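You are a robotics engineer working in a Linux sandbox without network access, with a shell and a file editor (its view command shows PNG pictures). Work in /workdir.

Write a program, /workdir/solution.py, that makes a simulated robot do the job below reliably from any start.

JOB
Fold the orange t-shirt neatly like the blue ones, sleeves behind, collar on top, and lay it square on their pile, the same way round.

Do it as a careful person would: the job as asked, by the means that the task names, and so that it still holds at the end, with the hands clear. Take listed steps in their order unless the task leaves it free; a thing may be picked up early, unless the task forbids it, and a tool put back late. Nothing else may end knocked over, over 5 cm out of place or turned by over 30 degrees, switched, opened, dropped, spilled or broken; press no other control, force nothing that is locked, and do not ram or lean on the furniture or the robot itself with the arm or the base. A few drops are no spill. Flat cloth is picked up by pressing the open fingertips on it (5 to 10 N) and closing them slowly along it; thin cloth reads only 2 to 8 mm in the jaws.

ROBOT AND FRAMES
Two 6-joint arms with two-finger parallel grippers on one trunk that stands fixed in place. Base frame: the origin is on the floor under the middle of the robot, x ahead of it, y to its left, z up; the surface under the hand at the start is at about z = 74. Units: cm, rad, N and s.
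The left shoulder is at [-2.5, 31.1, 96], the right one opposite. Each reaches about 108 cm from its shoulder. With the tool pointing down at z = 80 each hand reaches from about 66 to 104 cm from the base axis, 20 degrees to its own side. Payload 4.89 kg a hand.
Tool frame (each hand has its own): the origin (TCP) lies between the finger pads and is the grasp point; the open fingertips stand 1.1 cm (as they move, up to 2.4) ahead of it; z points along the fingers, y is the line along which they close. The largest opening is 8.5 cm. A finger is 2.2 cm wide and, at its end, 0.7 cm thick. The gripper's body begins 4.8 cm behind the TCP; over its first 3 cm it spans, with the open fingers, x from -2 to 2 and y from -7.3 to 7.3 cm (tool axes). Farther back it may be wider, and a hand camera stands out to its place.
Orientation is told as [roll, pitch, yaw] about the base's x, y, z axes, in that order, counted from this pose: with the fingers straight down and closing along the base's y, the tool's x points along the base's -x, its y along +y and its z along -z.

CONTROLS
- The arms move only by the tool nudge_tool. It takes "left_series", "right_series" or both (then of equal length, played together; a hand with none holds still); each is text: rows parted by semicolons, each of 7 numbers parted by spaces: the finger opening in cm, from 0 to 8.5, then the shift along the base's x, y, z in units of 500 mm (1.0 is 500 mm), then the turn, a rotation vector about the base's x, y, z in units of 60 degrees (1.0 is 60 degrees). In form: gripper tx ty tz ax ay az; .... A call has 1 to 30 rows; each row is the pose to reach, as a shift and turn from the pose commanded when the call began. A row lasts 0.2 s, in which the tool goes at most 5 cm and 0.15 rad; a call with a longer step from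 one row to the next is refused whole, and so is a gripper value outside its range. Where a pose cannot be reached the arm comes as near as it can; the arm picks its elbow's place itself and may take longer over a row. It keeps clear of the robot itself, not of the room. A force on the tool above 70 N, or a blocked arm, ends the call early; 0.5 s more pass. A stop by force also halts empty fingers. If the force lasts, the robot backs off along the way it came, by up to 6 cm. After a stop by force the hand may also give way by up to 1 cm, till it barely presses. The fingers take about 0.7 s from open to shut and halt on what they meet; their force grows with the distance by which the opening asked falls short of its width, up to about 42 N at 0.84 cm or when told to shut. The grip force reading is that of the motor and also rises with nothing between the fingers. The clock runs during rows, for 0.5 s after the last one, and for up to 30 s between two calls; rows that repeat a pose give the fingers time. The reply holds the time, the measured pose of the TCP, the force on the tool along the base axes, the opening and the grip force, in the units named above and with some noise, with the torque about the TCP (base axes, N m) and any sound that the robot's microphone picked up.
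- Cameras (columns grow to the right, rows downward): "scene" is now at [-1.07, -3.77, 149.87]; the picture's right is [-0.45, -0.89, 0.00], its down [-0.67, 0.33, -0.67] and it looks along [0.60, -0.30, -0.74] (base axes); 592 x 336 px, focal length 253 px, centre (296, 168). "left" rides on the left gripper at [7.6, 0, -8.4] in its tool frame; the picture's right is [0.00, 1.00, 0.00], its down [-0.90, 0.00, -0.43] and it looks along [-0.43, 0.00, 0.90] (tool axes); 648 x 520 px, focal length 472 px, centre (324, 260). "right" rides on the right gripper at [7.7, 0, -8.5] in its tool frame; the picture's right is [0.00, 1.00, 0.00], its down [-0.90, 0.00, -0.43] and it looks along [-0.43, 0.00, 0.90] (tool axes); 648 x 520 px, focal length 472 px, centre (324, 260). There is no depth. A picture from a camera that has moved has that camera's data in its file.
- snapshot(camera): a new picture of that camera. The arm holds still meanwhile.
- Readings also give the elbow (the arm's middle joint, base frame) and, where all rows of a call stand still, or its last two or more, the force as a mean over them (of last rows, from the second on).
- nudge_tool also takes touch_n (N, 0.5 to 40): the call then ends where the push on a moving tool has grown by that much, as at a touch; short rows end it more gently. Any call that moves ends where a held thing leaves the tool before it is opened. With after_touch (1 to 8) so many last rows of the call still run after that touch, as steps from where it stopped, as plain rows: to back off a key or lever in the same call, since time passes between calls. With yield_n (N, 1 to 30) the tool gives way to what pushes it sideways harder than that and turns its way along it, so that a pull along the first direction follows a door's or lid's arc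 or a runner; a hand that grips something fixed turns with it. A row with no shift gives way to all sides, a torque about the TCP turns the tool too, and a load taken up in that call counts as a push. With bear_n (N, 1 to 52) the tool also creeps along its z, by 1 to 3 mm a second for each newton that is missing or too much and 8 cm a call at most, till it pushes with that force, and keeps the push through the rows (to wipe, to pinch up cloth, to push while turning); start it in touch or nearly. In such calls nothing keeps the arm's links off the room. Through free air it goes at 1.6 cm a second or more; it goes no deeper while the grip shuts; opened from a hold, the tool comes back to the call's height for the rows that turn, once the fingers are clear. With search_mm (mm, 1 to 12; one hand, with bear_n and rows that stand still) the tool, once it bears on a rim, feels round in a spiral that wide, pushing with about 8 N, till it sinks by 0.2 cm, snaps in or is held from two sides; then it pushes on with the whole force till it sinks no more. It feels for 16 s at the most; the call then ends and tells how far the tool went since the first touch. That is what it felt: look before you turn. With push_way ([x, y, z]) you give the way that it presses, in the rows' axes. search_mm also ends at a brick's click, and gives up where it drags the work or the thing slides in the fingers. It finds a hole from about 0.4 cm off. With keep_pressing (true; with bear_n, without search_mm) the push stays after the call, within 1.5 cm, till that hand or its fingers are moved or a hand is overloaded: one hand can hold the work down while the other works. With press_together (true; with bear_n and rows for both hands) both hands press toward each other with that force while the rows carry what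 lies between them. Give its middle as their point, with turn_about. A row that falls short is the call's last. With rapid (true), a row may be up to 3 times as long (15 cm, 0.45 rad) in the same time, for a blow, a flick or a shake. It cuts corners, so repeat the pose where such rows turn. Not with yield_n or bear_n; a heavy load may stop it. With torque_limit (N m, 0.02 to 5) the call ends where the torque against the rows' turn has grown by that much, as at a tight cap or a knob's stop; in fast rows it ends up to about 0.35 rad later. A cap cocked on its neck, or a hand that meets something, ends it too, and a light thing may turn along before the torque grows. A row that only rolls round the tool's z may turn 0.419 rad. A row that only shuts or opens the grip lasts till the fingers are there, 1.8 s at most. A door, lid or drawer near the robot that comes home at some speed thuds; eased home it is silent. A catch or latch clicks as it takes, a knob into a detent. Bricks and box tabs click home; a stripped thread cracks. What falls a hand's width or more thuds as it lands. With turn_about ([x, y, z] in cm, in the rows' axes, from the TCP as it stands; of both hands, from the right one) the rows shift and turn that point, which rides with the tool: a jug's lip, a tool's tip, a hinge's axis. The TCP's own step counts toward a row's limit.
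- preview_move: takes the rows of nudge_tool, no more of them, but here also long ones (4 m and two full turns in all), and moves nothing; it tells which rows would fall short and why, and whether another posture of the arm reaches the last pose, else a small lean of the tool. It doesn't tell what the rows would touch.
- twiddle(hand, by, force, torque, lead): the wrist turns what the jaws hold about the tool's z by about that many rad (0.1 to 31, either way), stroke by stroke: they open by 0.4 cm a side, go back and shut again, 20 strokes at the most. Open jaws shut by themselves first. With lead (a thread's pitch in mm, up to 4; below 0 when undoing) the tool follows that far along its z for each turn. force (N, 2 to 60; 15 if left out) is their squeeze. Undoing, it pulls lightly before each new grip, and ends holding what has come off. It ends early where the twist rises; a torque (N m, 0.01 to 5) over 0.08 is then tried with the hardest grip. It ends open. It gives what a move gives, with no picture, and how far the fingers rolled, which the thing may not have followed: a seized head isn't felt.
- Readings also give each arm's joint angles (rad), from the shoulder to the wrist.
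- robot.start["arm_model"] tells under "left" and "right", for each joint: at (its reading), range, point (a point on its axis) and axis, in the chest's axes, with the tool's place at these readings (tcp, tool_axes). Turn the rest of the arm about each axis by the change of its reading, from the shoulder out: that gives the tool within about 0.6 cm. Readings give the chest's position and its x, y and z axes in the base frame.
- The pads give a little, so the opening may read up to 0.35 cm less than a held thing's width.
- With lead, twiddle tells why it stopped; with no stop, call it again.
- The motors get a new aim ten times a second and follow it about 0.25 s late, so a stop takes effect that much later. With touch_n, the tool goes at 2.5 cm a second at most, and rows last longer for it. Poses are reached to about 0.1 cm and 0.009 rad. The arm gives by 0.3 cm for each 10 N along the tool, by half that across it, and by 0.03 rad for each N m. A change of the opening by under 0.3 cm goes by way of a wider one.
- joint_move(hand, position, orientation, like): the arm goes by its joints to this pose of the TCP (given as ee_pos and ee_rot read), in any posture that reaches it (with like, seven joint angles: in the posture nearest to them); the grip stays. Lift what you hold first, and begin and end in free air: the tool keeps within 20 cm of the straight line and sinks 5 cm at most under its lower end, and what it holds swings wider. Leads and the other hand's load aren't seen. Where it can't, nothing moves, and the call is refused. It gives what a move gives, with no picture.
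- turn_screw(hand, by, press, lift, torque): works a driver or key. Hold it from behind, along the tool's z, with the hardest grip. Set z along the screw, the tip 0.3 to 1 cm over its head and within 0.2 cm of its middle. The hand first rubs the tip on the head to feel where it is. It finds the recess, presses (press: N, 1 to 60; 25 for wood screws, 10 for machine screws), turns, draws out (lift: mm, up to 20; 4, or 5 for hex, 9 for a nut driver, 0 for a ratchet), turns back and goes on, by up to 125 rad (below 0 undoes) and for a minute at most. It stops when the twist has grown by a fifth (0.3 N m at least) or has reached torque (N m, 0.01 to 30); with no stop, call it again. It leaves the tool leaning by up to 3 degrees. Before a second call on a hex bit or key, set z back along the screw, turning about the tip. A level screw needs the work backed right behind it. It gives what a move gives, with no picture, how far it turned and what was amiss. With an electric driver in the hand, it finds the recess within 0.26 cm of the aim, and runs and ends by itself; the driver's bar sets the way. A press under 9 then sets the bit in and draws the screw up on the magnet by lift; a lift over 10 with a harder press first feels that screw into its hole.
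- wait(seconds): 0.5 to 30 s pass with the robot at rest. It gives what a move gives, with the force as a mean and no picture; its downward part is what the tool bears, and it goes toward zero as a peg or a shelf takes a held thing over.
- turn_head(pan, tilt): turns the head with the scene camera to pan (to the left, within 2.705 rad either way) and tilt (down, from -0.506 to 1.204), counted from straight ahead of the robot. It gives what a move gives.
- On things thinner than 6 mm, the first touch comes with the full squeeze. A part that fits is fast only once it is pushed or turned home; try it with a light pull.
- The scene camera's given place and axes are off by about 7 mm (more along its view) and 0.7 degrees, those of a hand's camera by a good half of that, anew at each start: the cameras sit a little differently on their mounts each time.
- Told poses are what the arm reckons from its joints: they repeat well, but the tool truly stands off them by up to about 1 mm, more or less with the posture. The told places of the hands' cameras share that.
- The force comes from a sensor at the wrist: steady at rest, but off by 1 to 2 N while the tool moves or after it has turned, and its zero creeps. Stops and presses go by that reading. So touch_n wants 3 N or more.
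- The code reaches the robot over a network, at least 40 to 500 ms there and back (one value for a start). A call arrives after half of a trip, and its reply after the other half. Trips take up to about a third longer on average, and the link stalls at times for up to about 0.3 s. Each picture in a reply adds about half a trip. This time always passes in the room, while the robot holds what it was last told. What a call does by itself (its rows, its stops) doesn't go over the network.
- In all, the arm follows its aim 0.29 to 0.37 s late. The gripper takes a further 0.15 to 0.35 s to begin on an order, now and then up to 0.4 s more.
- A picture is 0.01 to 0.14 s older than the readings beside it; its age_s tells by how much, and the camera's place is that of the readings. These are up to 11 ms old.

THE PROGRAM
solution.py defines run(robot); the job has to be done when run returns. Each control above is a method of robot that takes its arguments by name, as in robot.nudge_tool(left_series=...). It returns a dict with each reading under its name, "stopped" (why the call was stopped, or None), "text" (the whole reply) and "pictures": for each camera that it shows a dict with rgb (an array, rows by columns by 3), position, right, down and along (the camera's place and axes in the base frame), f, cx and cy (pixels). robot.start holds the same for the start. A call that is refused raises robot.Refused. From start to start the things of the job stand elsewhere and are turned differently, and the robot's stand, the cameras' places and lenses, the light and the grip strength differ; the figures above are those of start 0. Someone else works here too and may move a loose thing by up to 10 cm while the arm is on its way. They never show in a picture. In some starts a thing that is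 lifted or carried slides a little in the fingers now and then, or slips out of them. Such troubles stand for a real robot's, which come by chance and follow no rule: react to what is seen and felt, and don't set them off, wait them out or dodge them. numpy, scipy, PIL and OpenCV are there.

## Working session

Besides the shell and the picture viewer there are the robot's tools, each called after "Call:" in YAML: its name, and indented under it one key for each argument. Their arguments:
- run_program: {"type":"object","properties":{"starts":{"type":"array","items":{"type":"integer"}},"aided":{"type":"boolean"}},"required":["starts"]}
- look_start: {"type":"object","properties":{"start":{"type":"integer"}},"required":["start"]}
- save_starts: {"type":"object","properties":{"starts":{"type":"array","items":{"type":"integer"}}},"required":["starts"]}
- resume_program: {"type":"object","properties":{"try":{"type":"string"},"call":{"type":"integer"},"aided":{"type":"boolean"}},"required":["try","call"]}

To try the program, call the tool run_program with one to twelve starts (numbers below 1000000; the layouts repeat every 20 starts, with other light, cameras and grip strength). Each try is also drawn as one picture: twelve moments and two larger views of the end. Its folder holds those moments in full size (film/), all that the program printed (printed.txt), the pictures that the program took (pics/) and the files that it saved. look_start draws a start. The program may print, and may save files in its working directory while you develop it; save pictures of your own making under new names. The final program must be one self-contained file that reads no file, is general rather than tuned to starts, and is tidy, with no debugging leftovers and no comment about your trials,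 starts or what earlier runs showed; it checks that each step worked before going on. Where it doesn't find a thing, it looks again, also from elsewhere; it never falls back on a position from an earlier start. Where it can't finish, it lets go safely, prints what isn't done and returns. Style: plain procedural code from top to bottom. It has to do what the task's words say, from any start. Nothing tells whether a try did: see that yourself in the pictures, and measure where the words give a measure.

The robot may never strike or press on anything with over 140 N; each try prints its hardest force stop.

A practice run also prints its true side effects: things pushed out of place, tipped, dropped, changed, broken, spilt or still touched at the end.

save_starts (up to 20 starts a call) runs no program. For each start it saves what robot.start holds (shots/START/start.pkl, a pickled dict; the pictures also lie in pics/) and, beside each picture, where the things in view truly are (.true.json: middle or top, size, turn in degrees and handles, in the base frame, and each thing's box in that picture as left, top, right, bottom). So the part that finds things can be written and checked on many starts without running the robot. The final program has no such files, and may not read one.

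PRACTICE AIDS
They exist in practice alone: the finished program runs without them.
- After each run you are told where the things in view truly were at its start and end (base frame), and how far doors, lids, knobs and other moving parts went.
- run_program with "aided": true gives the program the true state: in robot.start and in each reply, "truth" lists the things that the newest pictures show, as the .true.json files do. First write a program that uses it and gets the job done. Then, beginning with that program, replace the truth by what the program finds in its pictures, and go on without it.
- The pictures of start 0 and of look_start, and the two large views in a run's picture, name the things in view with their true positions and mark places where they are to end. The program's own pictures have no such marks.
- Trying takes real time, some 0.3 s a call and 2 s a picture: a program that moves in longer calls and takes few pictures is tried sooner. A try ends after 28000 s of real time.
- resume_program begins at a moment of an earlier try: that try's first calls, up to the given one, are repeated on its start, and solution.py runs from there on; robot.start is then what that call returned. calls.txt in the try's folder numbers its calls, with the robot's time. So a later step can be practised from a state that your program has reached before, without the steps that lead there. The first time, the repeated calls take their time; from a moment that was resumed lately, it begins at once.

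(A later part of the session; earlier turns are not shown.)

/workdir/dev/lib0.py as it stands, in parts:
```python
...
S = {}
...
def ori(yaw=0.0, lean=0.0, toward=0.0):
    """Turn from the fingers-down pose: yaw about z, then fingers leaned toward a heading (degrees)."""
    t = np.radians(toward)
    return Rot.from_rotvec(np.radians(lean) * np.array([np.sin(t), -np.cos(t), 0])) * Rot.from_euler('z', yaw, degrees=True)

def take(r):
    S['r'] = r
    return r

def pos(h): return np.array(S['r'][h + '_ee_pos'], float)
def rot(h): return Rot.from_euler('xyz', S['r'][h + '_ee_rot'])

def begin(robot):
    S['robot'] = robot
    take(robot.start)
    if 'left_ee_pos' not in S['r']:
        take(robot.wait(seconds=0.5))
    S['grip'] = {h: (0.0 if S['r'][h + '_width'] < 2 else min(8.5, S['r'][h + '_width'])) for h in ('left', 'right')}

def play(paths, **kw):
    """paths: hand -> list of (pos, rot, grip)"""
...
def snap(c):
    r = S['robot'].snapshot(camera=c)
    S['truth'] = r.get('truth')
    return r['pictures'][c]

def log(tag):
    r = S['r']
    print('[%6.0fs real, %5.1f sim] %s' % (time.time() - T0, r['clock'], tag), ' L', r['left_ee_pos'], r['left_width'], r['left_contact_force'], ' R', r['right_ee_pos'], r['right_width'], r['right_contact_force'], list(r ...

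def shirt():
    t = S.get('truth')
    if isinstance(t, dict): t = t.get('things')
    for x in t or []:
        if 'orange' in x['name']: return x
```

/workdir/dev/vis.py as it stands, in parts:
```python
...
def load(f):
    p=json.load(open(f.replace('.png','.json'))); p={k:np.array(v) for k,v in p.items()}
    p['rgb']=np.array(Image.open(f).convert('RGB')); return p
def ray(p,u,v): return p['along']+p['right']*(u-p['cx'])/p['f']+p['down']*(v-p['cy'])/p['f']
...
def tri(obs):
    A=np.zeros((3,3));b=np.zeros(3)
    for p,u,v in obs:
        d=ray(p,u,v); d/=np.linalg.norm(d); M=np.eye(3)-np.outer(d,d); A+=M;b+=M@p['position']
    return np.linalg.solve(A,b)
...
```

View /workdir/pics/a.png

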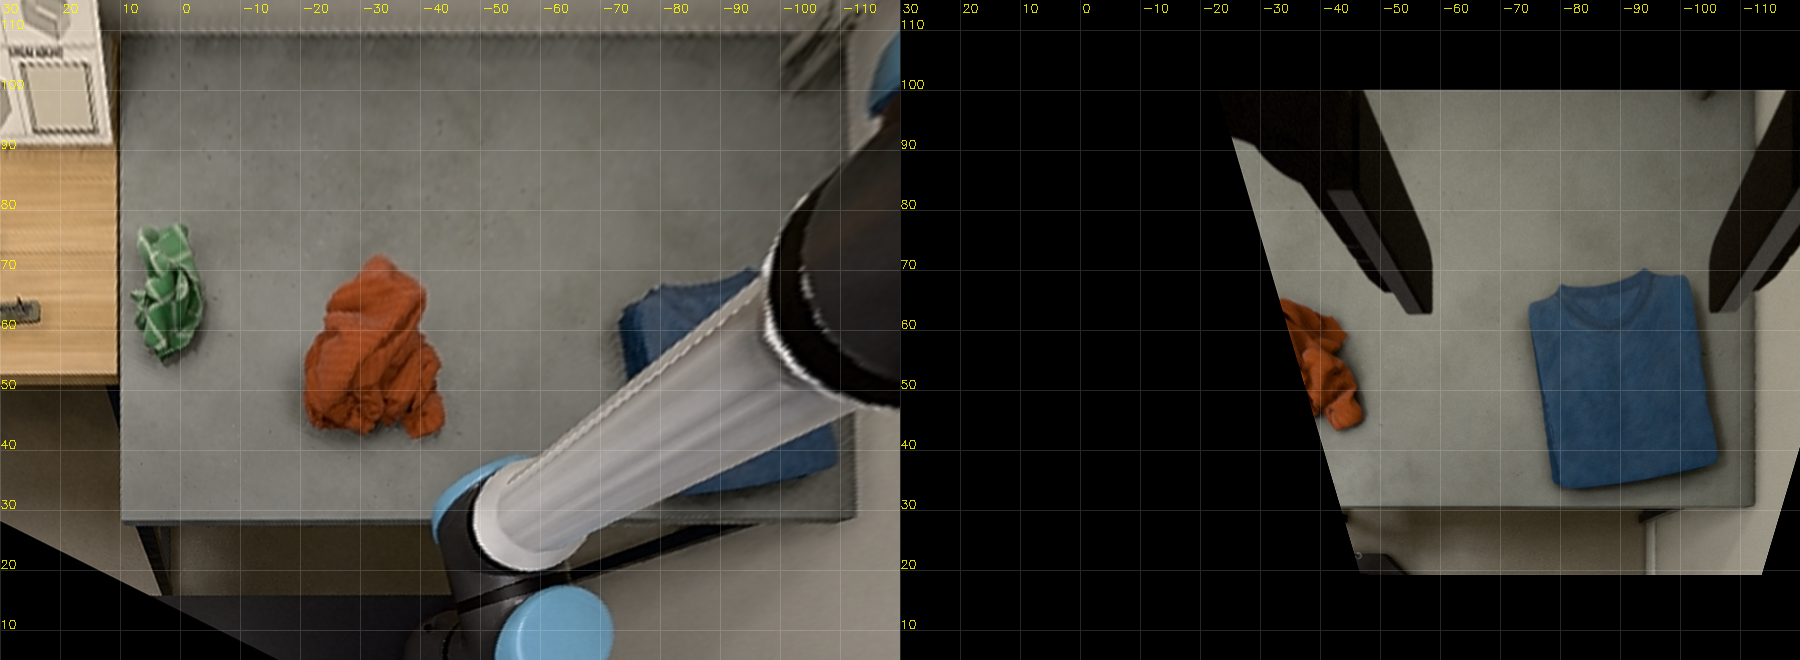

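View /workdir/pics/b.png

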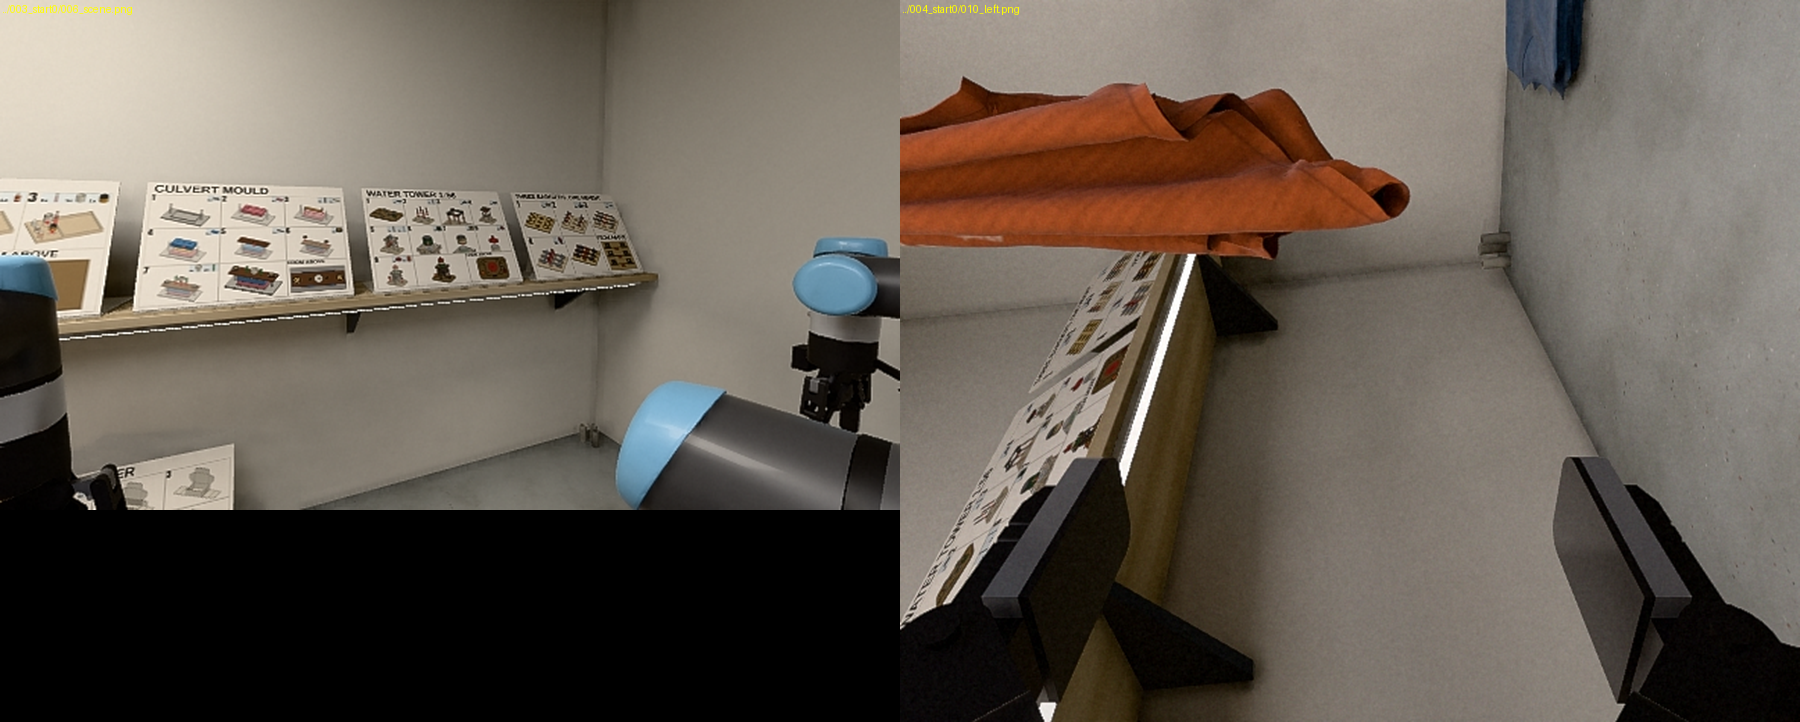

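```bash
cd /workdir/dev; python3 - <<'E'
from vis import *
p=load('../runs/003_start0/pics/006_scene.png'); q=load('../runs/004_start0/pics/010_left.png')
k=900/592; m=900/648
for name,(u,v) in dict(shelf_top=(657,274),shelf_bot=(657,286),corner=(597,425),cornerhi=(605,10)).items():
    d=ray(p,u/k,v/k); print(name,[np.round(p['position']+d*(y-p['position'][1])/d[1],1) for y in (-113,-116)])
print('bracket tip',tri([(p,557/k,309/k),(q,(1277-900)/m,327/m)]), tri([(p,350/k,333/k),(q,(1253-900)/m,668/m)]))
import pickle,json
L={}
for i in range(20):
    d=pickle.load(open(f'../shots/{i}/start.pkl','rb')); L[i]=d['right_ee_pos']+d['left_ee_pos']
print(L)
open('layouts.py','w').write('LAYOUTS = %r\n'%L+'''
def layout():
    v = np.r_[S['robot'].start['right_ee_pos'], S['robot'].start['left_ee_pos']]
    return min(LAYOUTS, key=lambda i: np.linalg.norm(v - LAYOUTS[i]))
''')
E
cat > lib1.py <<'E'

TABLE = 74.0
BASE = {'left': np.array([6.0, 42.0, 96.0]), 'right': np.array([6.0, -42.0, 96.0])}
SIDE = {'left': 1, 'right': -1}

def unit(v): return np.asarray(v, float) / np.linalg.norm(v)
def heading(v): return np.degrees(np.arctan2(v[1], v[0]))
def way(a): return np.array([np.cos(np.radians(a)), np.sin(np.radians(a))])

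def lean_for(h, p, toward=None, least=0.0):
    """Smallest outward lean with which the hand reaches p."""
    d = np.asarray(p, float) - BASE[h]
    if toward is None:
        toward = heading(d) + SIDE[h] * np.degrees(np.arcsin(13.4 / max(np.hypot(*d[:2]), 20)))
    best = (1e9, 0)
    for lean in np.arange(least, 100, 0.5):
        l = np.radians(lean)
        a = np.array([*(np.sin(l) * way(toward)), -np.cos(l)])
        w = d - 24.2 * a
        plane = heading(w) + SIDE[h] * np.degrees(np.arcsin(13.4 / max(np.hypot(*w[:2]), 14)))
        n = np.array([*way(plane + 90), 0])
        w = w - 10 * unit(np.cross(a, n))
        dist = np.linalg.norm(w - n * (w @ n))
        if dist < 79.5:
            return lean, toward
        best = min(best, (dist, lean))
    return best[1], toward

def pose(h, p, yaw, g=None, least=0.0):
    return (np.array(p, float), ori(yaw, *lean_for(h, p, least=least)), g)

def route(step=4.6, turn=0.14, **ways):
    """Each hand goes through its waypoints (pos, rot, grip), in step with the other."""
    kw = {k: ways.pop(k) for k in list(ways) if k not in BASE}
    cur = {h: (pos(h), rot(h), S['grip'][h]) for h in ways}
    paths = {h: [] for h in ways}
    for i in range(max(len(w) for w in ways.values())):
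        nxt = {}
        for h, w in ways.items():
            g = w[min(i, len(w) - 1)]
            nxt[h] = tuple(c if x is None else x for x, c in zip(g, cur[h]))
        n = max(1, *(int(np.ceil(max(np.linalg.norm(nxt[h][0] - cur[h][0]) / step, (nxt[h][1] * cur[h][1].inv()).magnitude() / turn))) for h in ways))
        for h in ways:
            dv = (nxt[h][1] * cur[h][1].inv()).as_rotvec()
            paths[h] += [(cur[h][0] + t * (nxt[h][0] - cur[h][0]), Rot.from_rotvec(t * dv) * cur[h][1], nxt[h][2]) for t in np.arange(1, n + 1) / n]
        cur = nxt
    r = play(paths, **kw)
    for h in ways:
        if np.linalg.norm(pos(h) - cur[h][0]) > 1 and not kw: print('  SHORT', h, np.round(cur[h][0], 1), pos(h), r['text'][:200])
    return r

def ahead(w): return 2.4 - 5.7 + np.sqrt(5.7 ** 2 - ((w - 1.2) / 2) ** 2)

def pinch(grips, width=4.0, z=TABLE, force=7, hover=9):
    """grips: hand -> (xy of the fingertips' middle, yaw)"""
    ways = {}
    for h, (xy, yaw) in grips.items():
        tip = np.array([*xy, z + 0.7])
        out = heading(tip - BASE[h])
        toward = yaw if abs((yaw - out + 180) % 360 - 180) < 90 else yaw + 180
        lean, toward = lean_for(h, tip + [0, 0, 3], toward)
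        r = ori(yaw, lean, toward)
        p = tip - ahead(width) * r.apply([0, 0, -1]) + [0, 0, 1.1 * np.sin(np.radians(lean))]
        ways[h] = [(p - hover * r.apply([0, 0, -1]), r, width), (p + [0, 0, 1], r, width), (p, r, width)]
    route(**ways); log('at')
    ws = [width] * 3 + list(np.linspace(width, 0, 6)[1:]) + [0, 0]
    play({h: [(pos(h) + [0.03 * (-1) ** k, 0, 0], rot(h), w) for k, w in enumerate(ws)] for h in grips}, bear_n=force); log('pinched')

def stretch(most=8.0, force=4):
    d = unit(pos('left') - pos('right'))
    route(step=0.5, touch_n=force, **{h: [(pos(h) + SIDE[h] * d * most, None, None)] for h in BASE})
    log('stretched %.1f' % np.linalg.norm(pos('left') - pos('right')))

def let_go(hands, width=4.0, up=10):
    play({h: [(pos(h) + [0, 0, dz], rot(h), width) for dz in (0.05, 0.1, 0.2, 0.5, 2, 6, up)] for h in hands}); log('let go')

def show(tag):
    t = shirt()
    print('  TRUTH', tag, t and {k: t[k] for k in ('own_corners', 'neck', 'lies_open', 'top_z', 'corners')})
    return t

def top_view(left=True):
    w = {'right': [(np.array([38, -36, 147.0]), ori(0), 8.5)]}
    if left: w['left'] = [(np.array([45, 22, 105.0]), ori(-30), None)]
    route(**w)
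    p = snap('right'); log('top view')
    return p
E
cat > e3.py <<'E'

def run(robot):
    begin(robot)
    n = layout(); print('layout', n)
    S['truth'] = robot.start['truth']
    rag = [t for t in S['truth'] if 'rag' in t['name']]
    ox, oy = (np.array(rag[0]['centre'][:2]) - [67.7, 2.6]) if rag else (10, 10)
    O = np.array([ox, oy, 0])
    t = shirt()
    tip = np.array(t['own_corners'][2]); d = unit((np.array(t['centre']) - tip)[:2])
    route(left=[pose('left', [45, 15, 115], -40)])
    pinch({'right': (tip[:2] + d, heading(d))}, width=5)
    route(right=[pose('right', [50, -30, 115], 30, least=30), pose('right', O + [52, -12, 153], 30, least=55), pose('right', O + [52, -14, 149], 30, least=55),
                 pose('right', O + [52, -35, 130], 0, least=30), pose('right', O + [52, -58, 122], 0, least=10)],
          left=[pose('left', [45, 15, 115], -40)] * 3 + [pose('left', O + [48, -5, 112], -50, 8.5)]); log('trail')
    snap('left'); t = show('tip'); snap('scene')
    tip = np.array(t['own_corners'][0]); d = unit((pos('right') - tip)[:2])
    pinch({'left': (tip[:2] + 1.5 * d, heading(d))}, width=6)
    x = 36
    route(left=[pose('left', O + [48, -10, 110], -80), pose('left', O + [x, -3, 124], -70)], right=[pose('right', O + [48, -62, 124], 20), pose('right', O + [x, -66, 124], 45)]); log('both up')
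    stretch(); snap('scene'); show('diagonal')
    span = np.linalg.norm(pos('left') - pos('right')) - 1.5
    if n % 2:
        route(left=[pose('left', O + [x + 4, -3, 114], -70), pose('left', O + [76, -6, 88], -70)], right=[pose('right', O + [x + 4, -3 - span, 114], 45), pose('right', O + [80, -5 - span, 80], 45)])
        let_go(['right']); top_view(False); t = show('laid diagonal')
        tip = np.array(t['own_corners'][3])
        pinch({'right': (tip[:2] + [1.5, 0], 0)}, width=5)
        want = 42
    else:
        route(left=[pose('left', O + [x + 4, -8, 114], -70), pose('left', O + [78, -11, 78], -70)], right=[pose('right', O + [x + 4, -8 - span, 114], 45), pose('right', O + [78, -10.5 - span, 84], 45)])
        let_go(['left']); route(left=[pose('left', O + [35, -15, 125], -45, 8.5)]); snap('left'); t = show('laid diagonal')
        tip = np.array(t['own_corners'][3])
        pinch({'left': (tip[:2] + [1.5, -0.5], -30)}, width=5)
        want = 56
    yl, yr = (-70, 45)
    route(left=[pose('left', O + [50, -15, 115], yl), pose('left', O + [x, -38 + want / 2, 142], yl, least=45)], right=[pose('right', O + [50, -50, 115], yr), pose('right', O + [x, -38 - want / 2, 142], yr)]); log('both up')
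    stretch(); take(robot.turn_head(pan=-0.6, tilt=0.7)); snap('scene'); show('open')
    span = np.linalg.norm(pos('left') - pos('right')) - 1.5
    far = 96 if n % 2 else 84
    route(left=[pose('left', O + [62, -36 + span / 2, 100], yl, least=20), pose('left', O + [far, -36 + span / 2, 78], yl, least=20)], right=[pose('right', O + [62, -36 - span / 2, 100], yr), pose('right', O + [far, -36 - span / 2, 78], yr)]); log('laid')
    let_go(['left', 'right']); route(left=[pose('left', O + [60, -5, 95], -40)], right=[pose('right', O + [60, -50, 95], 0)])
    top_view(); show('flat')
    take(robot.wait(seconds=2)); log('waited')
E
cd ..; cat dev/lib0.py dev/layouts.py dev/lib1.py dev/e3.py > solution.py
```

```text
shelf_top [array([  87.3, -113. ,  138.6]), array([  89.7, -116. ,  138.1])]
shelf_bot [array([  87.1, -113. ,  134.7]), array([  89.5, -116. ,  134.1])]
corner [array([ 110.1, -113. ,   75.5]), array([ 113.1, -116. ,   73.2])]
cornerhi [array([ 114.3, -113. ,  231.3]), array([ 117.5, -116. ,  233.4])]
bracket tip [111.22213824 -92.48402234 123.99961264] [110.3002671  -19.09911841 124.03934713]
{0: [32.93, -50.11, 104.25, 46.94, -6.76, 111.79], 1: [50.55, -56.59, 109.98, 47.02, -6.35, 110.78], 2: [43.17, -66.59, 107.57, 47.07, -5.77, 111.09], 3: [58.47, -49.72, 102.78, 47.23, -4.84, 111.58], 4: [38.52, -49.88, 110.94, 47.27, -4.11, 110.93], 5: [50.26, -55.19, 103.13, 56.03, -2.47, 109.34], 6: [41.7, -43.96, 108.82, 47.49, 0.13, 111.74], 7: [40.43, -57.96, 102.9, 47.44, 0.47, 111.15], 8: [50.08, -58.61, 112.17, 55.79, -5.5, 102.53], 9: [43.55, -47.57, 109.65, 47.07, -5.92, 110.36], 10: [46.25, -62.89, 109.38, 47.11, -5.54, 111.25], 11: [40.55, -62.72, 108.52, 55.88, -4.54, 109.07], 12: [43.59, -58.86, 111.73, 47.3, -3.71, 111.81], 13: [58.31, -50.08, 107.08, 47.49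, 1.75, 111.92], 14: [48.2, -63.61, 112.04, 56.05, -1.25, 108.2], 15: [37.39, -55.16, 109.92, 56.01, -1.73, 107.06], 16: [37.87, -58.6, 102.67, 55.94, -3.88, 109.04], 17: [37.56, -56.5, 109.97, 55.62, -7.01, 102.78], 18: [47.2, -65.5, 108.27, 56.03, -2.19, 106.49], 19: [39.09, -57.04, 111.26, 55.74, -5.84, 102.16]}
```

Call:
run_program:
  starts: [0,1,2,3,4,5,6,7,8,9,10,11]
  aided: true

```text
start 0: the program ran to its end; ended at 92 s after 28 calls; force stops 0; side effects: none; picture: runs/005_start0/film.png
truly, at the start (base frame, cm): orange t-shirt middle [54.3, -30.1, 78.4], its own corners (two of the hem, then the upper outer ends) [[44.9, -29.7, 74.4], [55.6, -28.4, 74.2], [44.6, -41.8, 75.2], [48.3, -23.3, 74.1]], the middle of its top edge [64.9, -34.8, 74.4], 12% lying open; green rag middle [67.7, 2.6, 76.1], its own corners [[68.2, 8.7, 74.2], [59.5, 5.1, 74.2], [75.1, 4.7, 76.4], [77.9, 3.9, 74.1]], 24% lying open
truly, at the end (base frame, cm): orange t-shirt middle [72.0, -36.1, 74.7], its own corners (two of the hem, then the upper outer ends) [[44.7, -12.6, 75.3], [46.4, -57.7, 74.2], [82.7, -71.8, 75.6], [84.6, -1.5, 75.5]], the middle of its top edge [73.4, -36.3, 74.6], 63% lying open; rusty roadside barrier middle [65.5, 31.3, 75.2], turned -86.0 degrees; green rag middle [67.7, 2.6, 76.1], its own corners [[68.2, 8.7, 74.2], [59.5, 5.1, 74.2], [76.0, 4.3, 76.3], [77.9, 3.9, 74.1]], 24% lying open
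 row's line, as far along as the tool got
[   820s real,  41.1 sim] stretched 77.4  L [35.93, 4.17, 123.66] 0.8 [-1.1, -2.7, -1.1]  R [36.05, -73.2, 123.99] 0.29 [0.1, 3.6, -0.3] []
  TRUTH diagonal {'own_corners': [[35.4, 6.0, 121.0], [35.4, -25.2, 94.6], [34.7, -74.4, 122.7], [36.7, -16.0, 82.4]], 'neck': [35.7, -50.5, 92.6], 'lies_open': 0.12, 'top_z': 124.3, 'corners': [[34.4, 7.6, 122.6], [34.7, -74.4, 122.7], [36.5, -72.9, 120.3], [35.8, 6.9, 121.6]]}
[   958s real,  48.9 sim] let go  L [77.96, -10.93, 88.05] 4.0 [0.0, 0.4, -0.2]  R [77.98, -86.36, 84.04] 0.29 [0.2, -0.1, -0.1] []
  TRUTH laid diagonal {'own_corners': [[79.1, -12.4, 74.2], [53.0, -40.9, 74.6], [76.7, -87.6, 82.8], [42.7, -30.2, 74.2]], 'neck': [51.8, -66.2, 74.2], 'lies_open': 0.56, 'top_z': 83.9, 'corners': [[43.0, -27.4, 75.0], [55.4, -73.5, 74.2], [78.5, -86.5, 80.5], [80.2, -11.0, 75.3]]}
[  1089s real,  56.9 sim] at  L [44.22, -30.71, 76.71] 4.99 [-1.6, 0.1, 0.0]  R [77.98, -86.38, 84.05] 0.29 [-0.4, 0.1, 0.1] []
[  1179s real,  62.1 sim] pinched  L [44.31, -30.82, 76.62] 0.32 [-0.5, 0.0, 7.0]  R [77.97, -86.37, 84.07] 0.29 [-0.1, -0.1, -0.3] []
[  1306s real,  67.6 sim] both up  L [35.88, -9.89, 141.54] 0.32 [0.0, 1.2, -1.4]  R [35.98, -65.95, 141.93] 0.29 [0.1, 0.5, -0.9] []
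[  1365s real,  72.1 sim] stretched 72.0  L [35.87, -1.97, 141.41] 0.32 [-0.1, -3.1, -0.2]  R [36.01, -73.94, 142.04] 0.29 [0.1, 2.7, -0.6] []
  TRUTH open {'own_corners': [[36.6, -13.7, 90.0], [39.2, -58.9, 89.9], [34.7, -75.2, 140.7], [36.4, -1.7, 139.1]], 'neck': [34.7, -38.0, 129.0], 'lies_open': 0.12, 'top_z': 141.9, 'corners': [[36.3, -1.1, 139.0], [34.7, -75.2, 140.7], [37.8, -72.7, 139.0], [39.1, -2.8, 139.5]]}
[  1457s real,  78.8 sim] laid  L [83.97, -0.68, 78.08] 0.32 [0.0, -2.3, 0.6]  R [83.99, -71.19, 78.03] 0.29 [-0.1, 1.7, 0.3] []
[  1483s real,  81.9 sim] let go  L [83.97, -0.71, 88.07] 4.03 [-0.3, -0.9, 0.0]  R [84.03, -71.29, 88.0] 4.0 [-0.7, -0.1, -0.2] []
[  1491s real,  88.5 sim] top view  L [45.05, 22.07, 105.0] 4.03 [-2.2, -1.3, 0.2]  R [38.02, -36.03, 147.05] 8.51 [0.8, 1.0, -1.9] []
  TRUTH flat {'own_corners': [[44.7, -12.6, 75.3], [46.4, -57.7, 74.2], [82.7, -71.8, 75.6], [84.6, -1.5, 75.5]], 'neck': [73.4, -36.3, 74.6], 'lies_open': 0.63, 'top_z': 77.8, 'corners': [[44.7, -12.6, 75.3], [46.1, -58.4, 75.3], [85.1, -71.4, 75.9], [86.5, -0.5, 74.2]]}
[  1493s real,  91.9 sim] waited  L [45.07, 22.0, 104.98] 4.03 [-2.3, -1.5, 0.1]  R [38.03, -36.05, 147.06] 8.51 [1.3, 1.2, -1.7] []

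start 1: the program ran to its end; ended at 88 s after 28 calls; force stops 0; side effects: none; picture: runs/005_start1/film.png
truly, at the start (base frame, cm): orange t-shirt middle [49.5, -25.3, 78.4], its own corners (two of the hem, then the upper outer ends) [[40.5, -22.5, 74.4], [51.2, -23.9, 74.2], [37.2, -34.1, 75.2], [45.4, -17.1, 74.1]], the middle of its top edge [58.5, -32.5, 74.4], 12% lying open; folded blue t-shirt middle [51.0, -82.7, 76.9], turned -86.0 degrees; green rag middle [67.7, 7.6, 76.1], its own corners [[68.1, 13.7, 74.2], [59.5, 10.1, 74.2], [75.1, 9.7, 76.4], [77.9, 8.9, 74.1]], 24% lying open; folded blue t-shirt middle [52.6, -81.7, 74.9], turned -88.0 degrees
truly, at the end (base frame, cm): orange t-shirt middle [79.4, -26.7, 75.1], its own corners (two of the hem, then the upper outer ends) [[97.5, -8.3, 74.2], [80.9, -23.7, 76.0], [47.2, -20.5, 74.1], [101.6, -46.6, 75.1]], the middle of its top edge [65.2, -48.2, 74.2], 50% lying open; rusty roadside barrier middle [65.5, 36.3, 75.2], turned -86.0 degrees; green rag middle [67.7, 7.6, 76.1], its own corners [[68.1, 13.7, 74.2], [59.5, 10.1, 74.2], [75.1, 9.7, 76.4], [77.9, 8.9, 74.1]], 24% lying open
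': [35.7, -42.7, 92.3], 'lies_open': 0.12, 'top_z': 124.6, 'corners': [[33.1, 11.5, 120.6], [34.7, -67.2, 122.3], [36.1, -65.9, 122.6], [35.1, 12.6, 121.2]]}
[   966s real,  47.3 sim] let go  L [75.96, -0.88, 88.05] 0.79 [0.2, 0.0, -0.6]  R [79.96, -71.31, 89.9] 3.99 [-0.7, 0.5, 0.0] []
[  1051s real,  51.5 sim] top view  L [75.97, -0.89, 88.04] 0.79 [-0.1, 0.1, -0.1]  R [38.07, -36.07, 147.01] 8.48 [-0.7, -1.5, 0.3] []
  TRUTH laid diagonal {'own_corners': [[75.7, 0.7, 85.1], [57.6, -20.6, 75.9], [83.6, -68.5, 75.6], [44.8, -12.7, 74.1]], 'neck': [53.8, -48.0, 74.2], 'lies_open': 0.52, 'top_z': 89.0, 'corners': [[44.8, -10.0, 75.0], [56.9, -55.3, 74.2], [83.6, -68.5, 75.6], [75.1, 4.8, 85.8]]}
[  1125s real,  55.8 sim] at  L [75.96, -0.86, 88.04] 0.79 [0.0, 0.0, -0.7]  R [46.29, -12.69, 76.84] 5.02 [-1.6, -1.4, 0.3] []
[  1283s real,  63.6 sim] pinched  L [75.96, -0.87, 88.04] 0.79 [0.0, -0.3, -0.2]  R [46.27, -12.68, 76.7] 0.4 [-0.8, -1.0, 5.4] []
[  1372s real,  68.1 sim] both up  L [35.98, -12.06, 142.01] 0.79 [0.9, 0.4, 1.5]  R [35.91, -53.96, 141.75] 0.4 [-0.6, 1.2, 0.3] []
stopped: stopped in row 7 (right hand): the force on the tool changed by as much as was asked; the commanded pose now lies on the row's line, as far along as the tool got
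[  1401s real,  70.0 sim] stretched 46.2  L [36.02, -9.96, 141.86] 0.79 [-0.3, -3.6, -0.3]  R [36.02, -56.11, 141.67] 0.4 [-0.3, 4.0, -0.6] []
  TRUTH open {'own_corners': [[37.3, -10.4, 138.7], [40.2, -28.3, 120.2], [40.6, -24.4, 78.3], [35.2, -57.0, 140.5]], 'neck': [36.3, -50.8, 104.9], 'lies_open': 0.09, 'top_z': 143.1, 'corners': [[35.1, -6.5, 138.1], [34.9, -57.5, 138.8], [37.8, -55.0, 110.0], [37.3, -6.9, 136.4]]}
[  1498s real,  75.9 sim] laid  L [95.94, -8.7, 78.37] 0.79 [-1.2, -2.0, 1.3]  R [95.98, -53.31, 78.12] 0.4 [-0.2, 2.5, 0.1] []
[  1525s real,  78.5 sim] let go  L [96.0, -8.55, 88.11] 3.96 [-0.7, 0.3, 0.1]  R [95.98, -53.39, 87.98] 3.99 [0.4, -0.6, -0.5] []
[  1536s real,  85.0 sim] top view  L [45.04, 22.02, 104.92] 3.99 [-1.3, -2.1, -3.3]  R [38.02, -36.03, 147.06] 8.51 [-0.1, -1.4, -0.2] []
  TRUTH flat {'own_corners': [[97.5, -8.3, 74.2], [80.9, -23.7, 76.0], [47.2, -20.5, 74.1], [101.6, -46.6, 75.1]], 'neck': [65.2, -48.2, 74.2], 'lies_open': 0.5, 'top_z': 79.1, 'corners': [[44.4, -22.2, 75.3], [57.2, -46.8, 74.2], [101.6, -46.6, 75.1], [97.0, -4.9, 75.9]]}
[  1537s real,  87.7 sim] waited  L [45.06, 22.01, 104.92] 3.99 [-1.7, -2.1, -3.1]  R [38.06, -36.03, 147.03] 8.51 [0.3, -1.2, 0.2] []

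start 2: the program ran to its end; ended at 107 s after 28 calls; force stops 0; side effects: none; picture: runs/005_start2/film.png
truly, at the start (base frame, cm): orange t-shirt middle [59.8, -34.8, 78.4], its own corners (two of the hem, then the upper outer ends) [[50.4, -35.8, 74.5], [60.9, -32.8, 74.2], [52.0, -47.8, 75.2], [52.8, -28.9, 74.1]], the middle of its top edge [71.0, -37.8, 74.4], 12% lying open; folded blue t-shirt middle [58.1, -85.6, 76.9], turned -94.0 degrees; folded blue t-shirt middle [59.8, -85.8, 74.9], turned -96.0 degrees; green rag middle [72.7, 2.6, 76.1], its own corners [[73.2, 8.6, 74.2], [64.5, 5.1, 74.2], [80.2, 4.7, 76.4], [82.9, 3.8, 74.1]], 24% lying open
truly, at the end (base frame, cm): orange t-shirt middle [76.7, -36.6, 74.6], its own corners (two of the hem, then the upper outer ends) [[50.1, -11.4, 74.2], [50.6, -57.8, 74.2], [88.2, -72.5, 75.5], [90.8, -2.3, 75.5]], the middle of its top edge [78.0, -37.0, 75.0], 63% lying open; rusty roadside barrier middle [70.5, 31.3, 75.2], turned -86.0 degrees; green rag middle [72.7, 2.6, 76.1], its own corners [[73.2, 8.7, 74.2], [64.5, 5.1, 74.2], [81.0, 4.3, 76.4], [82.9, 3.8, 74.1]], 24% lying open
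 on the row's line, as far along as the tool got
[   909s real,  45.4 sim] stretched 74.2  L [40.94, 2.67, 123.31] 0.47 [0.2, -3.5, -0.6]  R [41.04, -71.53, 123.96] 0.37 [-0.2, 3.8, -1.1] []
  TRUTH diagonal {'own_corners': [[37.3, 7.1, 119.4], [39.8, -23.8, 94.2], [39.7, -73.0, 122.5], [42.8, -16.5, 79.8]], 'neck': [40.6, -50.6, 91.2], 'lies_open': 0.12, 'top_z': 124.5, 'corners': [[37.2, 7.2, 121.1], [39.7, -73.0, 122.5], [41.6, -71.0, 123.8], [41.3, 8.1, 121.1]]}
[  1078s real,  53.5 sim] let go  L [82.99, -10.97, 88.01] 4.09 [0.3, 0.3, 0.1]  R [82.96, -83.19, 84.14] 0.37 [-0.7, 0.8, -0.7] []
  TRUTH laid diagonal {'own_corners': [[79.9, -6.8, 74.8], [57.6, -37.7, 74.8], [81.6, -84.7, 82.8], [44.5, -28.7, 74.4]], 'neck': [55.6, -64.0, 74.2], 'lies_open': 0.6, 'top_z': 84.1, 'corners': [[44.6, -26.2, 74.2], [59.1, -71.0, 74.2], [84.0, -82.6, 80.8], [85.1, -8.9, 75.1]]}
[  1208s real,  61.7 sim] at  L [45.94, -29.21, 76.77] 5.05 [1.4, -1.2, 2.5]  R [82.95, -83.19, 84.15] 0.37 [-0.4, 0.4, -0.5] []
[  1446s real,  75.5 sim] pinched  L [45.95, -29.2, 76.61] 0.4 [1.6, -1.4, 6.4]  R [82.95, -83.19, 84.16] 0.37 [-0.1, 0.0, -0.9] []
[  1544s real,  80.9 sim] both up  L [40.96, -10.01, 141.76] 0.4 [0.4, 0.5, -0.4]  R [40.99, -65.98, 141.94] 0.37 [-1.1, 0.3, -0.9] []
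[  1585s real,  85.5 sim] stretched 72.0  L [40.99, -2.05, 141.64] 0.4 [0.1, -1.7, -0.4]  R [41.06, -74.02, 141.96] 0.37 [0.1, 2.5, -0.3] []
  TRUTH open {'own_corners': [[42.3, -13.2, 89.5], [42.7, -58.7, 89.5], [39.7, -75.5, 140.5], [41.6, -1.9, 139.6]], 'neck': [39.8, -38.0, 129.0], 'lies_open': 0.11, 'top_z': 141.9, 'corners': [[41.4, -1.2, 138.2], [39.7, -75.5, 140.5], [42.5, -72.6, 139.8], [43.6, -2.4, 139.7]]}
[  1651s real,  92.6 sim] laid  L [88.93, -0.72, 78.09] 0.4 [-0.2, -1.0, 0.3]  R [88.88, -71.18, 78.05] 0.37 [0.3, 0.9, 0.5] []
[  1674s real,  95.8 sim] let go  L [88.98, -0.72, 88.02] 4.0 [-0.3, 0.0, -0.2]  R [88.97, -71.23, 87.99] 3.97 [-0.1, 0.0, -0.5] []
[  1682s real, 102.7 sim] top view  L [45.06, 22.03, 105.04] 4.0 [0.3, -2.0, 1.6]  R [38.05, -36.01, 146.98] 8.53 [-4.4, 1.8, 0.9] []
  TRUTH flat {'own_corners': [[50.1, -11.4, 74.2], [50.6, -57.8, 74.2], [88.2, -72.5, 75.5], [90.8, -2.3, 75.5]], 'neck': [78.0, -37.0, 75.0], 'lies_open': 0.63, 'top_z': 77.5, 'corners': [[50.1, -11.4, 74.2], [50.2, -58.4, 75.2], [91.0, -71.3, 75.6], [91.8, -1.1, 74.9]]}
[  1684s real, 106.4 sim] waited  L [45.05, 22.04, 105.04] 4.0 [0.6, -1.7, 1.9]  R [38.06, -36.03, 146.96] 8.53 [-3.5, 1.7, 0.2] []

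start 3: the program ran to its end; ended at 86 s after 28 calls; force stops 0; side effects: none; picture: runs/005_start3/film.png
truly, at the start (base frame, cm): orange t-shirt middle [52.2, -22.6, 78.4], its own corners (two of the hem, then the upper outer ends) [[42.8, -21.7, 74.4], [53.6, -20.9, 74.2], [42.0, -33.8, 75.2], [46.5, -15.5, 74.1]], the middle of its top edge [62.5, -27.8, 74.4], 12% lying open; green rag middle [62.7, 7.6, 76.1], its own corners [[63.1, 13.7, 74.2], [54.5, 10.1, 74.2], [70.1, 9.7, 76.4], [72.9, 8.9, 74.1]], 24% lying open; folded blue t-shirt middle [48.7, -83.6, 76.9], turned -93.0 degrees; folded blue t-shirt middle [50.4, -83.7, 74.9], turned -96.0 degrees
truly, at the end (base frame, cm): orange t-shirt middle [72.9, -28.0, 74.9], its own corners (two of the hem, then the upper outer ends) [[81.3, -2.4, 74.3], [70.6, -22.1, 74.2], [36.6, -21.6, 74.3], [93.9, -54.7, 77.0]], the middle of its top edge [59.5, -51.1, 74.2], 59% lying open; green rag middle [62.7, 7.6, 76.1], its own corners [[63.1, 13.7, 74.2], [54.5, 10.1, 74.2], [70.2, 9.7, 76.4], [72.9, 8.9, 74.1]], 24% lying open; rusty roadside barrier middle [60.5, 36.3, 75.2], turned -86.0 degrees; orange pigment tin middle [72.5, 39.3, 74.9], turned -100.0 degrees
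.4]], 'neck': [31.0, -44.8, 90.6], 'lies_open': 0.1, 'top_z': 123.8, 'corners': [[25.0, 10.8, 116.1], [29.5, -66.5, 122.0], [31.8, -64.6, 121.3], [31.5, 12.8, 117.8]]}
[   926s real,  45.4 sim] let go  L [71.04, -0.97, 87.99] 0.35 [0.2, -0.2, 0.0]  R [74.94, -70.01, 90.06] 4.0 [-0.4, -0.1, -0.1] []
[   997s real,  49.6 sim] top view  L [71.04, -0.98, 87.98] 0.35 [0.4, -0.4, 0.5]  R [38.0, -36.03, 147.0] 8.53 [0.7, 0.3, -0.7] []
  TRUTH laid diagonal {'own_corners': [[65.9, 3.8, 80.1], [48.2, -22.8, 74.8], [78.2, -65.6, 76.8], [34.2, -14.9, 74.2]], 'neck': [46.6, -49.4, 74.2], 'lies_open': 0.59, 'top_z': 88.1, 'corners': [[34.3, -12.1, 75.0], [50.4, -56.5, 74.2], [78.5, -65.4, 75.5], [71.6, 6.9, 83.0]]}
[  1075s real,  54.4 sim] at  L [71.05, -0.95, 87.99] 0.35 [0.4, -0.2, 0.2]  R [35.72, -14.9, 76.79] 5.0 [-0.6, 0.2, 0.2] []
[  1166s real,  59.2 sim] pinched  L [71.04, -0.96, 87.99] 0.35 [0.0, -0.8, 0.1]  R [35.69, -14.86, 76.66] 0.41 [1.9, 1.9, 5.6] []
[  1269s real,  63.7 sim] both up  L [31.0, -11.97, 142.03] 0.35 [-2.4, 0.4, -0.9]  R [30.93, -54.05, 141.65] 0.35 [0.1, 0.3, -0.3] []
stopped: stopped in row 12 (left hand): the force on the tool changed by as much as was asked; the commanded pose now lies on the row's line, as far along as the tool got
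[  1321s real,  66.9 sim] stretched 51.4  L [30.98, -7.32, 142.02] 0.35 [-0.6, -3.1, -0.6]  R [30.95, -58.74, 141.63] 0.35 [0.7, 3.3, -0.5] []
  TRUTH open {'own_corners': [[27.5, -4.9, 130.6], [37.3, -24.7, 117.0], [32.9, -25.4, 79.4], [29.6, -60.1, 140.2]], 'neck': [32.6, -52.3, 105.2], 'lies_open': 0.09, 'top_z': 142.7, 'corners': [[26.5, -4.9, 133.0], [29.6, -60.1, 140.2], [35.0, -56.5, 110.3], [30.8, -4.7, 139.4]]}
[  1428s real,  73.7 sim] laid  L [91.04, -6.11, 78.22] 0.35 [1.0, -3.2, 1.1]  R [91.03, -55.8, 77.99] 0.35 [-0.1, 2.8, 1.1] []
[  1466s real,  76.5 sim] let go  L [91.04, -5.94, 88.08] 3.97 [1.6, -0.6, 0.5]  R [91.01, -55.97, 88.14] 3.97 [-0.3, 0.7, -0.1] []
[  1475s real,  82.7 sim] top view  L [45.02, 21.98, 104.95] 3.97 [1.8, -0.3, -0.4]  R [38.02, -36.0, 147.02] 8.53 [-0.2, 0.6, -0.8] []
  TRUTH flat {'own_corners': [[81.3, -2.4, 74.3], [70.6, -22.1, 74.2], [36.6, -21.6, 74.3], [93.9, -54.7, 77.0]], 'neck': [59.5, -51.1, 74.2], 'lies_open': 0.59, 'top_z': 78.9, 'corners': [[37.4, -19.2, 74.3], [51.5, -49.6, 74.2], [93.9, -54.7, 77.0], [93.0, -6.2, 75.9]]}
[  1478s real,  85.7 sim] waited  L [45.04, 21.97, 104.96] 3.97 [1.9, -0.7, -0.3]  R [38.06, -36.0, 147.0] 8.53 [-0.2, 0.2, -0.4] []

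start 4: the program ran to its end; ended at 81 s after 28 calls; force stops 0; side effects: none; picture: runs/005_start4/film.png
truly, at the start (base frame, cm): orange t-shirt middle [47.0, -30.1, 78.4], its own corners (two of the hem, then the upper outer ends) [[37.7, -31.8, 74.4], [47.9, -28.1, 74.2], [40.1, -43.7, 75.2], [39.6, -24.8, 74.1]], the middle of its top edge [58.3, -32.3, 74.4], 12% lying open; green rag middle [57.7, 7.6, 76.1], its own corners [[58.1, 13.7, 74.2], [49.5, 10.1, 74.2], [65.1, 9.7, 76.4], [67.9, 8.9, 74.1]], 24% lying open
truly, at the end (base frame, cm): orange t-shirt middle [41.6, -65.6, 77.9], its own corners (two of the hem, then the upper outer ends) [[35.8, -46.5, 76.1], [30.7, -64.9, 75.9], [76.5, -66.9, 76.3], [24.1, -58.1, 74.1]], the middle of its top edge [41.0, -74.3, 80.5], 25% lying open; green rag middle [57.7, 7.6, 76.1], its own corners [[58.1, 13.7, 74.2], [49.5, 10.1, 74.2], [65.1, 9.7, 76.4], [67.9, 8.9, 74.1]], 24% lying open; rusty roadside barrier middle [55.5, 36.3, 75.2], turned -86.0 degrees; orange pigment tin middle [67.5, 39.3, 74.9], turned -100.0 degrees
7, 92.8], [24.8, -70.3, 122.5], [28.1, -15.1, 78.1]], 'neck': [26.1, -49.6, 89.7], 'lies_open': 0.11, 'top_z': 124.4, 'corners': [[25.5, 11.5, 121.3], [24.8, -70.3, 122.5], [27.3, -68.1, 120.5], [25.5, 11.5, 121.3]]}
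[   833s real,  43.7 sim] let go  L [68.02, -5.95, 87.97] 4.04 [0.1, 0.2, -0.1]  R [67.97, -82.99, 84.04] 0.32 [-1.2, -0.6, -1.0] []
  TRUTH laid diagonal {'own_corners': [[68.3, -7.1, 75.8], [40.7, -38.8, 74.6], [66.7, -84.3, 82.6], [29.7, -29.7, 74.1]], 'neck': [39.3, -65.1, 75.7], 'lies_open': 0.62, 'top_z': 83.7, 'corners': [[28.9, -27.0, 75.0], [42.2, -71.1, 78.1], [67.9, -83.8, 80.3], [70.8, -7.4, 75.7]]}
  SHORT left [ 31.2 -30.2  76.8] [ 29.14 -23.26  99.23] clock: 49.5
left_ee_pos: [29.14, -23.26, 99.23]
left_ee_rot: [-0.002, 0.002, -0.616]
left_contact_force: [0.2, 0.3, -0.5]
left_moment: [0.01, 0.05, -0.04]
left_width: 5.0
left_grip_force: 0.1
left_joi
[   940s real,  49.5 sim] at  L [29.14, -23.26, 99.23] 5.0 [0.2, 0.3, -0.5]  R [67.96, -82.97, 84.06] 0.32 [-1.5, 0.2, 0.1] []
[  1001s real,  53.5 sim] pinched  L [29.09, -23.29, 96.34] 0.0 [0.2, 0.4, -0.6]  R [67.96, -82.97, 84.05] 0.32 [-0.3, 0.0, -0.7] []
[  1103s real,  58.5 sim] both up  L [26.0, -4.99, 142.0] 0.0 [0.0, 0.2, 0.8]  R [26.06, -61.02, 141.91] 0.32 [-1.0, 0.0, -1.6] []
[  1155s real,  62.6 sim] stretched 72.0  L [25.96, 2.94, 142.02] 0.0 [-0.2, 0.5, -0.1]  R [26.08, -69.03, 141.99] 0.32 [0.4, -0.2, -0.8] []
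  TRUTH open {'own_corners': [[35.6, -46.3, 75.7], [27.9, -62.9, 85.5], [24.8, -70.3, 140.5], [24.1, -58.0, 74.1]], 'neck': [26.8, -73.8, 102.8], 'lies_open': 0.09, 'top_z': 141.7, 'corners': [[22.1, -70.8, 90.3], [31.3, -74.3, 109.5], [39.1, -48.9, 75.3], [35.6, -46.3, 75.7]]}
[  1286s real,  69.3 sim] laid  L [74.03, 4.18, 78.04] 0.0 [-0.3, -0.5, -1.3]  R [73.93, -66.24, 78.01] 0.32 [-0.9, -1.0, 1.0] []
[  1337s real,  73.0 sim] let go  L [74.06, 4.29, 87.99] 4.0 [0.0, 0.1, -1.0]  R [73.96, -66.24, 88.01] 4.04 [-0.2, 0.1, 0.6] []
[  1344s real,  78.5 sim] top view  L [45.0, 22.0, 104.98] 4.0 [0.0, -0.5, -1.4]  R [37.96, -35.97, 147.02] 8.48 [0.8, -0.3, 0.7] []
  TRUTH flat {'own_corners': [[35.8, -46.5, 76.1], [30.7, -64.9, 75.9], [76.5, -66.9, 76.3], [24.1, -58.1, 74.1]], 'neck': [41.0, -74.3, 80.5], 'lies_open': 0.25, 'top_z': 84.2, 'corners': [[22.6, -68.4, 75.8], [73.6, -69.1, 75.0], [77.7, -64.1, 74.9], [36.3, -46.2, 75.1]]}
[  1347s real,  81.4 sim] waited  L [45.01, 21.99, 104.99] 4.0 [0.2, -0.9, -1.6]  R [37.99, -35.99, 147.0] 8.48 [-0.3, -0.4, 1.2] []

start 5: the program ran to its end; ended at 80 s after 28 calls; force stops 0; side effects: none; picture: runs/005_start5/film.png
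truly, at the start (base frame, cm): orange t-shirt middle [54.7, -27.7, 78.4], its own corners (two of the hem, then the upper outer ends) [[45.3, -27.3, 74.4], [56.0, -26.0, 74.2], [45.0, -39.4, 75.2], [48.7, -20.9, 74.1]], the middle of its top edge [65.3, -32.4, 74.4], 12% lying open; folded blue t-shirt middle [53.6, -69.4, 76.9], turned -100.0 degrees; folded blue t-shirt middle [55.1, -69.2, 74.9], turned -102.0 degrees; green rag middle [67.7, 12.6, 76.1], its own corners [[68.1, 18.7, 74.2], [59.5, 15.1, 74.2], [75.1, 14.7, 76.4], [77.9, 13.9, 74.1]], 24% lying open
truly, at the end (base frame, cm): orange t-shirt middle [79.5, -22.7, 75.1], its own corners (two of the hem, then the upper outer ends) [[95.2, -3.4, 76.3], [81.2, -12.0, 74.9], [44.0, -15.8, 74.1], [98.4, -47.6, 76.6]], the middle of its top edge [65.9, -44.4, 74.2], 54% lying open; green rag middle [67.7, 12.6, 76.1], its own corners [[68.1, 18.7, 74.2], [59.5, 15.1, 74.2], [75.1, 14.7, 76.4], [77.9, 13.9, 74.1]], 24% lying open; rusty roadside barrier middle [65.5, 41.3, 75.2], turned -86.0 degrees
1.0]], 'neck': [35.7, -38.6, 91.7], 'lies_open': 0.11, 'top_z': 124.5, 'corners': [[34.2, 17.6, 121.4], [34.8, -61.5, 122.6], [36.5, -59.9, 120.3], [35.4, 17.5, 121.6]]}
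[   845s real,  39.2 sim] let go  L [76.02, 4.03, 87.96] 0.78 [0.3, 0.5, 0.0]  R [79.89, -64.86, 89.93] 4.0 [0.3, 0.3, -0.7] []
[   925s real,  43.4 sim] top view  L [76.03, 4.05, 87.94] 0.78 [-0.7, -0.3, 0.2]  R [37.93, -36.04, 147.07] 8.53 [-0.9, 2.4, -1.7] []
  TRUTH laid diagonal {'own_corners': [[75.2, 6.0, 86.4], [55.2, -16.5, 74.8], [83.9, -61.2, 75.7], [42.6, -8.0, 74.1]], 'neck': [52.8, -42.9, 74.2], 'lies_open': 0.54, 'top_z': 88.8, 'corners': [[42.3, -5.2, 74.7], [56.3, -50.2, 74.2], [83.9, -61.2, 75.7], [75.7, 10.6, 86.4]]}
[  1007s real,  47.9 sim] at  L [76.03, 4.07, 87.95] 0.78 [-0.3, 0.6, 0.7]  R [44.16, -8.01, 76.82] 5.05 [-0.2, 2.3, -1.0] []
[  1132s real,  53.0 sim] pinched  L [76.02, 4.06, 87.95] 0.78 [0.3, 0.0, 0.9]  R [44.22, -7.97, 76.72] 0.37 [0.6, 2.1, 6.0] []
[  1248s real,  57.5 sim] both up  L [35.99, -7.0, 141.97] 0.78 [-0.5, -2.4, 0.1]  R [35.87, -49.01, 141.61] 0.31 [0.1, 0.4, -0.7] []
stopped: stopped in row 8 (right hand): the force on the tool changed by as much as was asked; the commanded pose now lies on the row's line, as far along as the tool got
[  1299s real,  59.8 sim] stretched 47.8  L [36.05, -4.11, 141.95] 0.78 [-0.4, -4.0, 0.5]  R [35.94, -51.94, 141.56] 0.31 [-0.3, 4.1, -1.2] []
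  TRUTH open {'own_corners': [[36.5, -3.4, 139.4], [40.9, -16.5, 117.8], [41.1, -19.0, 79.8], [35.4, -52.5, 140.1]], 'neck': [36.8, -46.2, 105.5], 'lies_open': 0.09, 'top_z': 143.2, 'corners': [[34.8, -0.6, 138.4], [34.5, -53.2, 139.2], [40.1, -50.1, 110.6], [36.8, -1.3, 136.5]]}
[  1434s real,  66.2 sim] laid  L [95.95, -2.85, 78.28] 0.78 [-1.2, -2.8, 2.7]  R [95.93, -49.16, 78.0] 0.37 [-0.6, 3.8, 0.1] []
[  1488s real,  69.8 sim] let go  L [96.03, -2.71, 88.05] 4.03 [0.3, 0.0, 0.4]  R [95.97, -49.23, 88.05] 4.03 [-0.5, -0.1, -0.5] []
[  1504s real,  77.5 sim] top view  L [45.03, 22.03, 104.99] 4.03 [-0.1, 1.3, -0.1]  R [37.95, -36.06, 146.92] 8.53 [-0.7, 2.4, -1.4] []
  TRUTH flat {'own_corners': [[95.2, -3.4, 76.3], [81.2, -12.0, 74.9], [44.0, -15.8, 74.1], [98.4, -47.6, 76.6]], 'neck': [65.9, -44.4, 74.2], 'lies_open': 0.54, 'top_z': 78.6, 'corners': [[44.2, -12.7, 74.9], [57.9, -43.1, 74.4], [98.3, -48.4, 76.2], [96.3, -0.4, 75.7]]}
[  1506s real,  80.3 sim] waited  L [45.03, 22.03, 104.98] 4.03 [-0.2, 0.8, 0.2]  R [37.95, -36.05, 146.92] 8.53 [-0.4, 2.3, -1.4] []

start 6: the program ran to its end; ended at 81 s after 28 calls; force stops 0; side effects: none; picture: runs/005_start6/film.png
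truly, at the start (base frame, cm): orange t-shirt middle [57.8, -27.4, 78.4], its own corners (two of the hem, then the upper outer ends) [[48.5, -25.7, 74.4], [59.3, -25.8, 74.2], [46.6, -37.7, 75.2], [52.8, -19.8, 74.1]], the middle of its top edge [67.6, -33.4, 74.4], 12% lying open; green rag middle [72.7, 7.6, 76.1], its own corners [[73.1, 13.7, 74.2], [64.5, 10.1, 74.2], [80.1, 9.7, 76.4], [82.9, 8.9, 74.1]], 24% lying open
truly, at the end (base frame, cm): orange t-shirt middle [76.5, -31.5, 74.7], its own corners (two of the hem, then the upper outer ends) [[49.4, -8.6, 74.6], [49.6, -52.6, 74.3], [87.7, -67.2, 76.0], [90.8, 2.6, 75.7]], the middle of its top edge [78.0, -31.8, 75.9], 65% lying open; rusty roadside barrier middle [70.5, 36.3, 75.2], turned -86.0 degrees; green rag middle [72.7, 7.6, 76.1], its own corners [[73.2, 13.7, 74.2], [64.5, 10.1, 74.2], [81.1, 9.2, 76.3], [82.9, 9.0, 74.1]], 24% lying open
 now lies on the row's line, as far along as the tool got
[   757s real,  34.5 sim] stretched 72.0  L [40.9, 6.53, 123.47] 0.8 [-0.2, -3.1, -0.6]  R [41.02, -65.46, 124.09] 0.4 [-0.2, 3.3, -0.8] []
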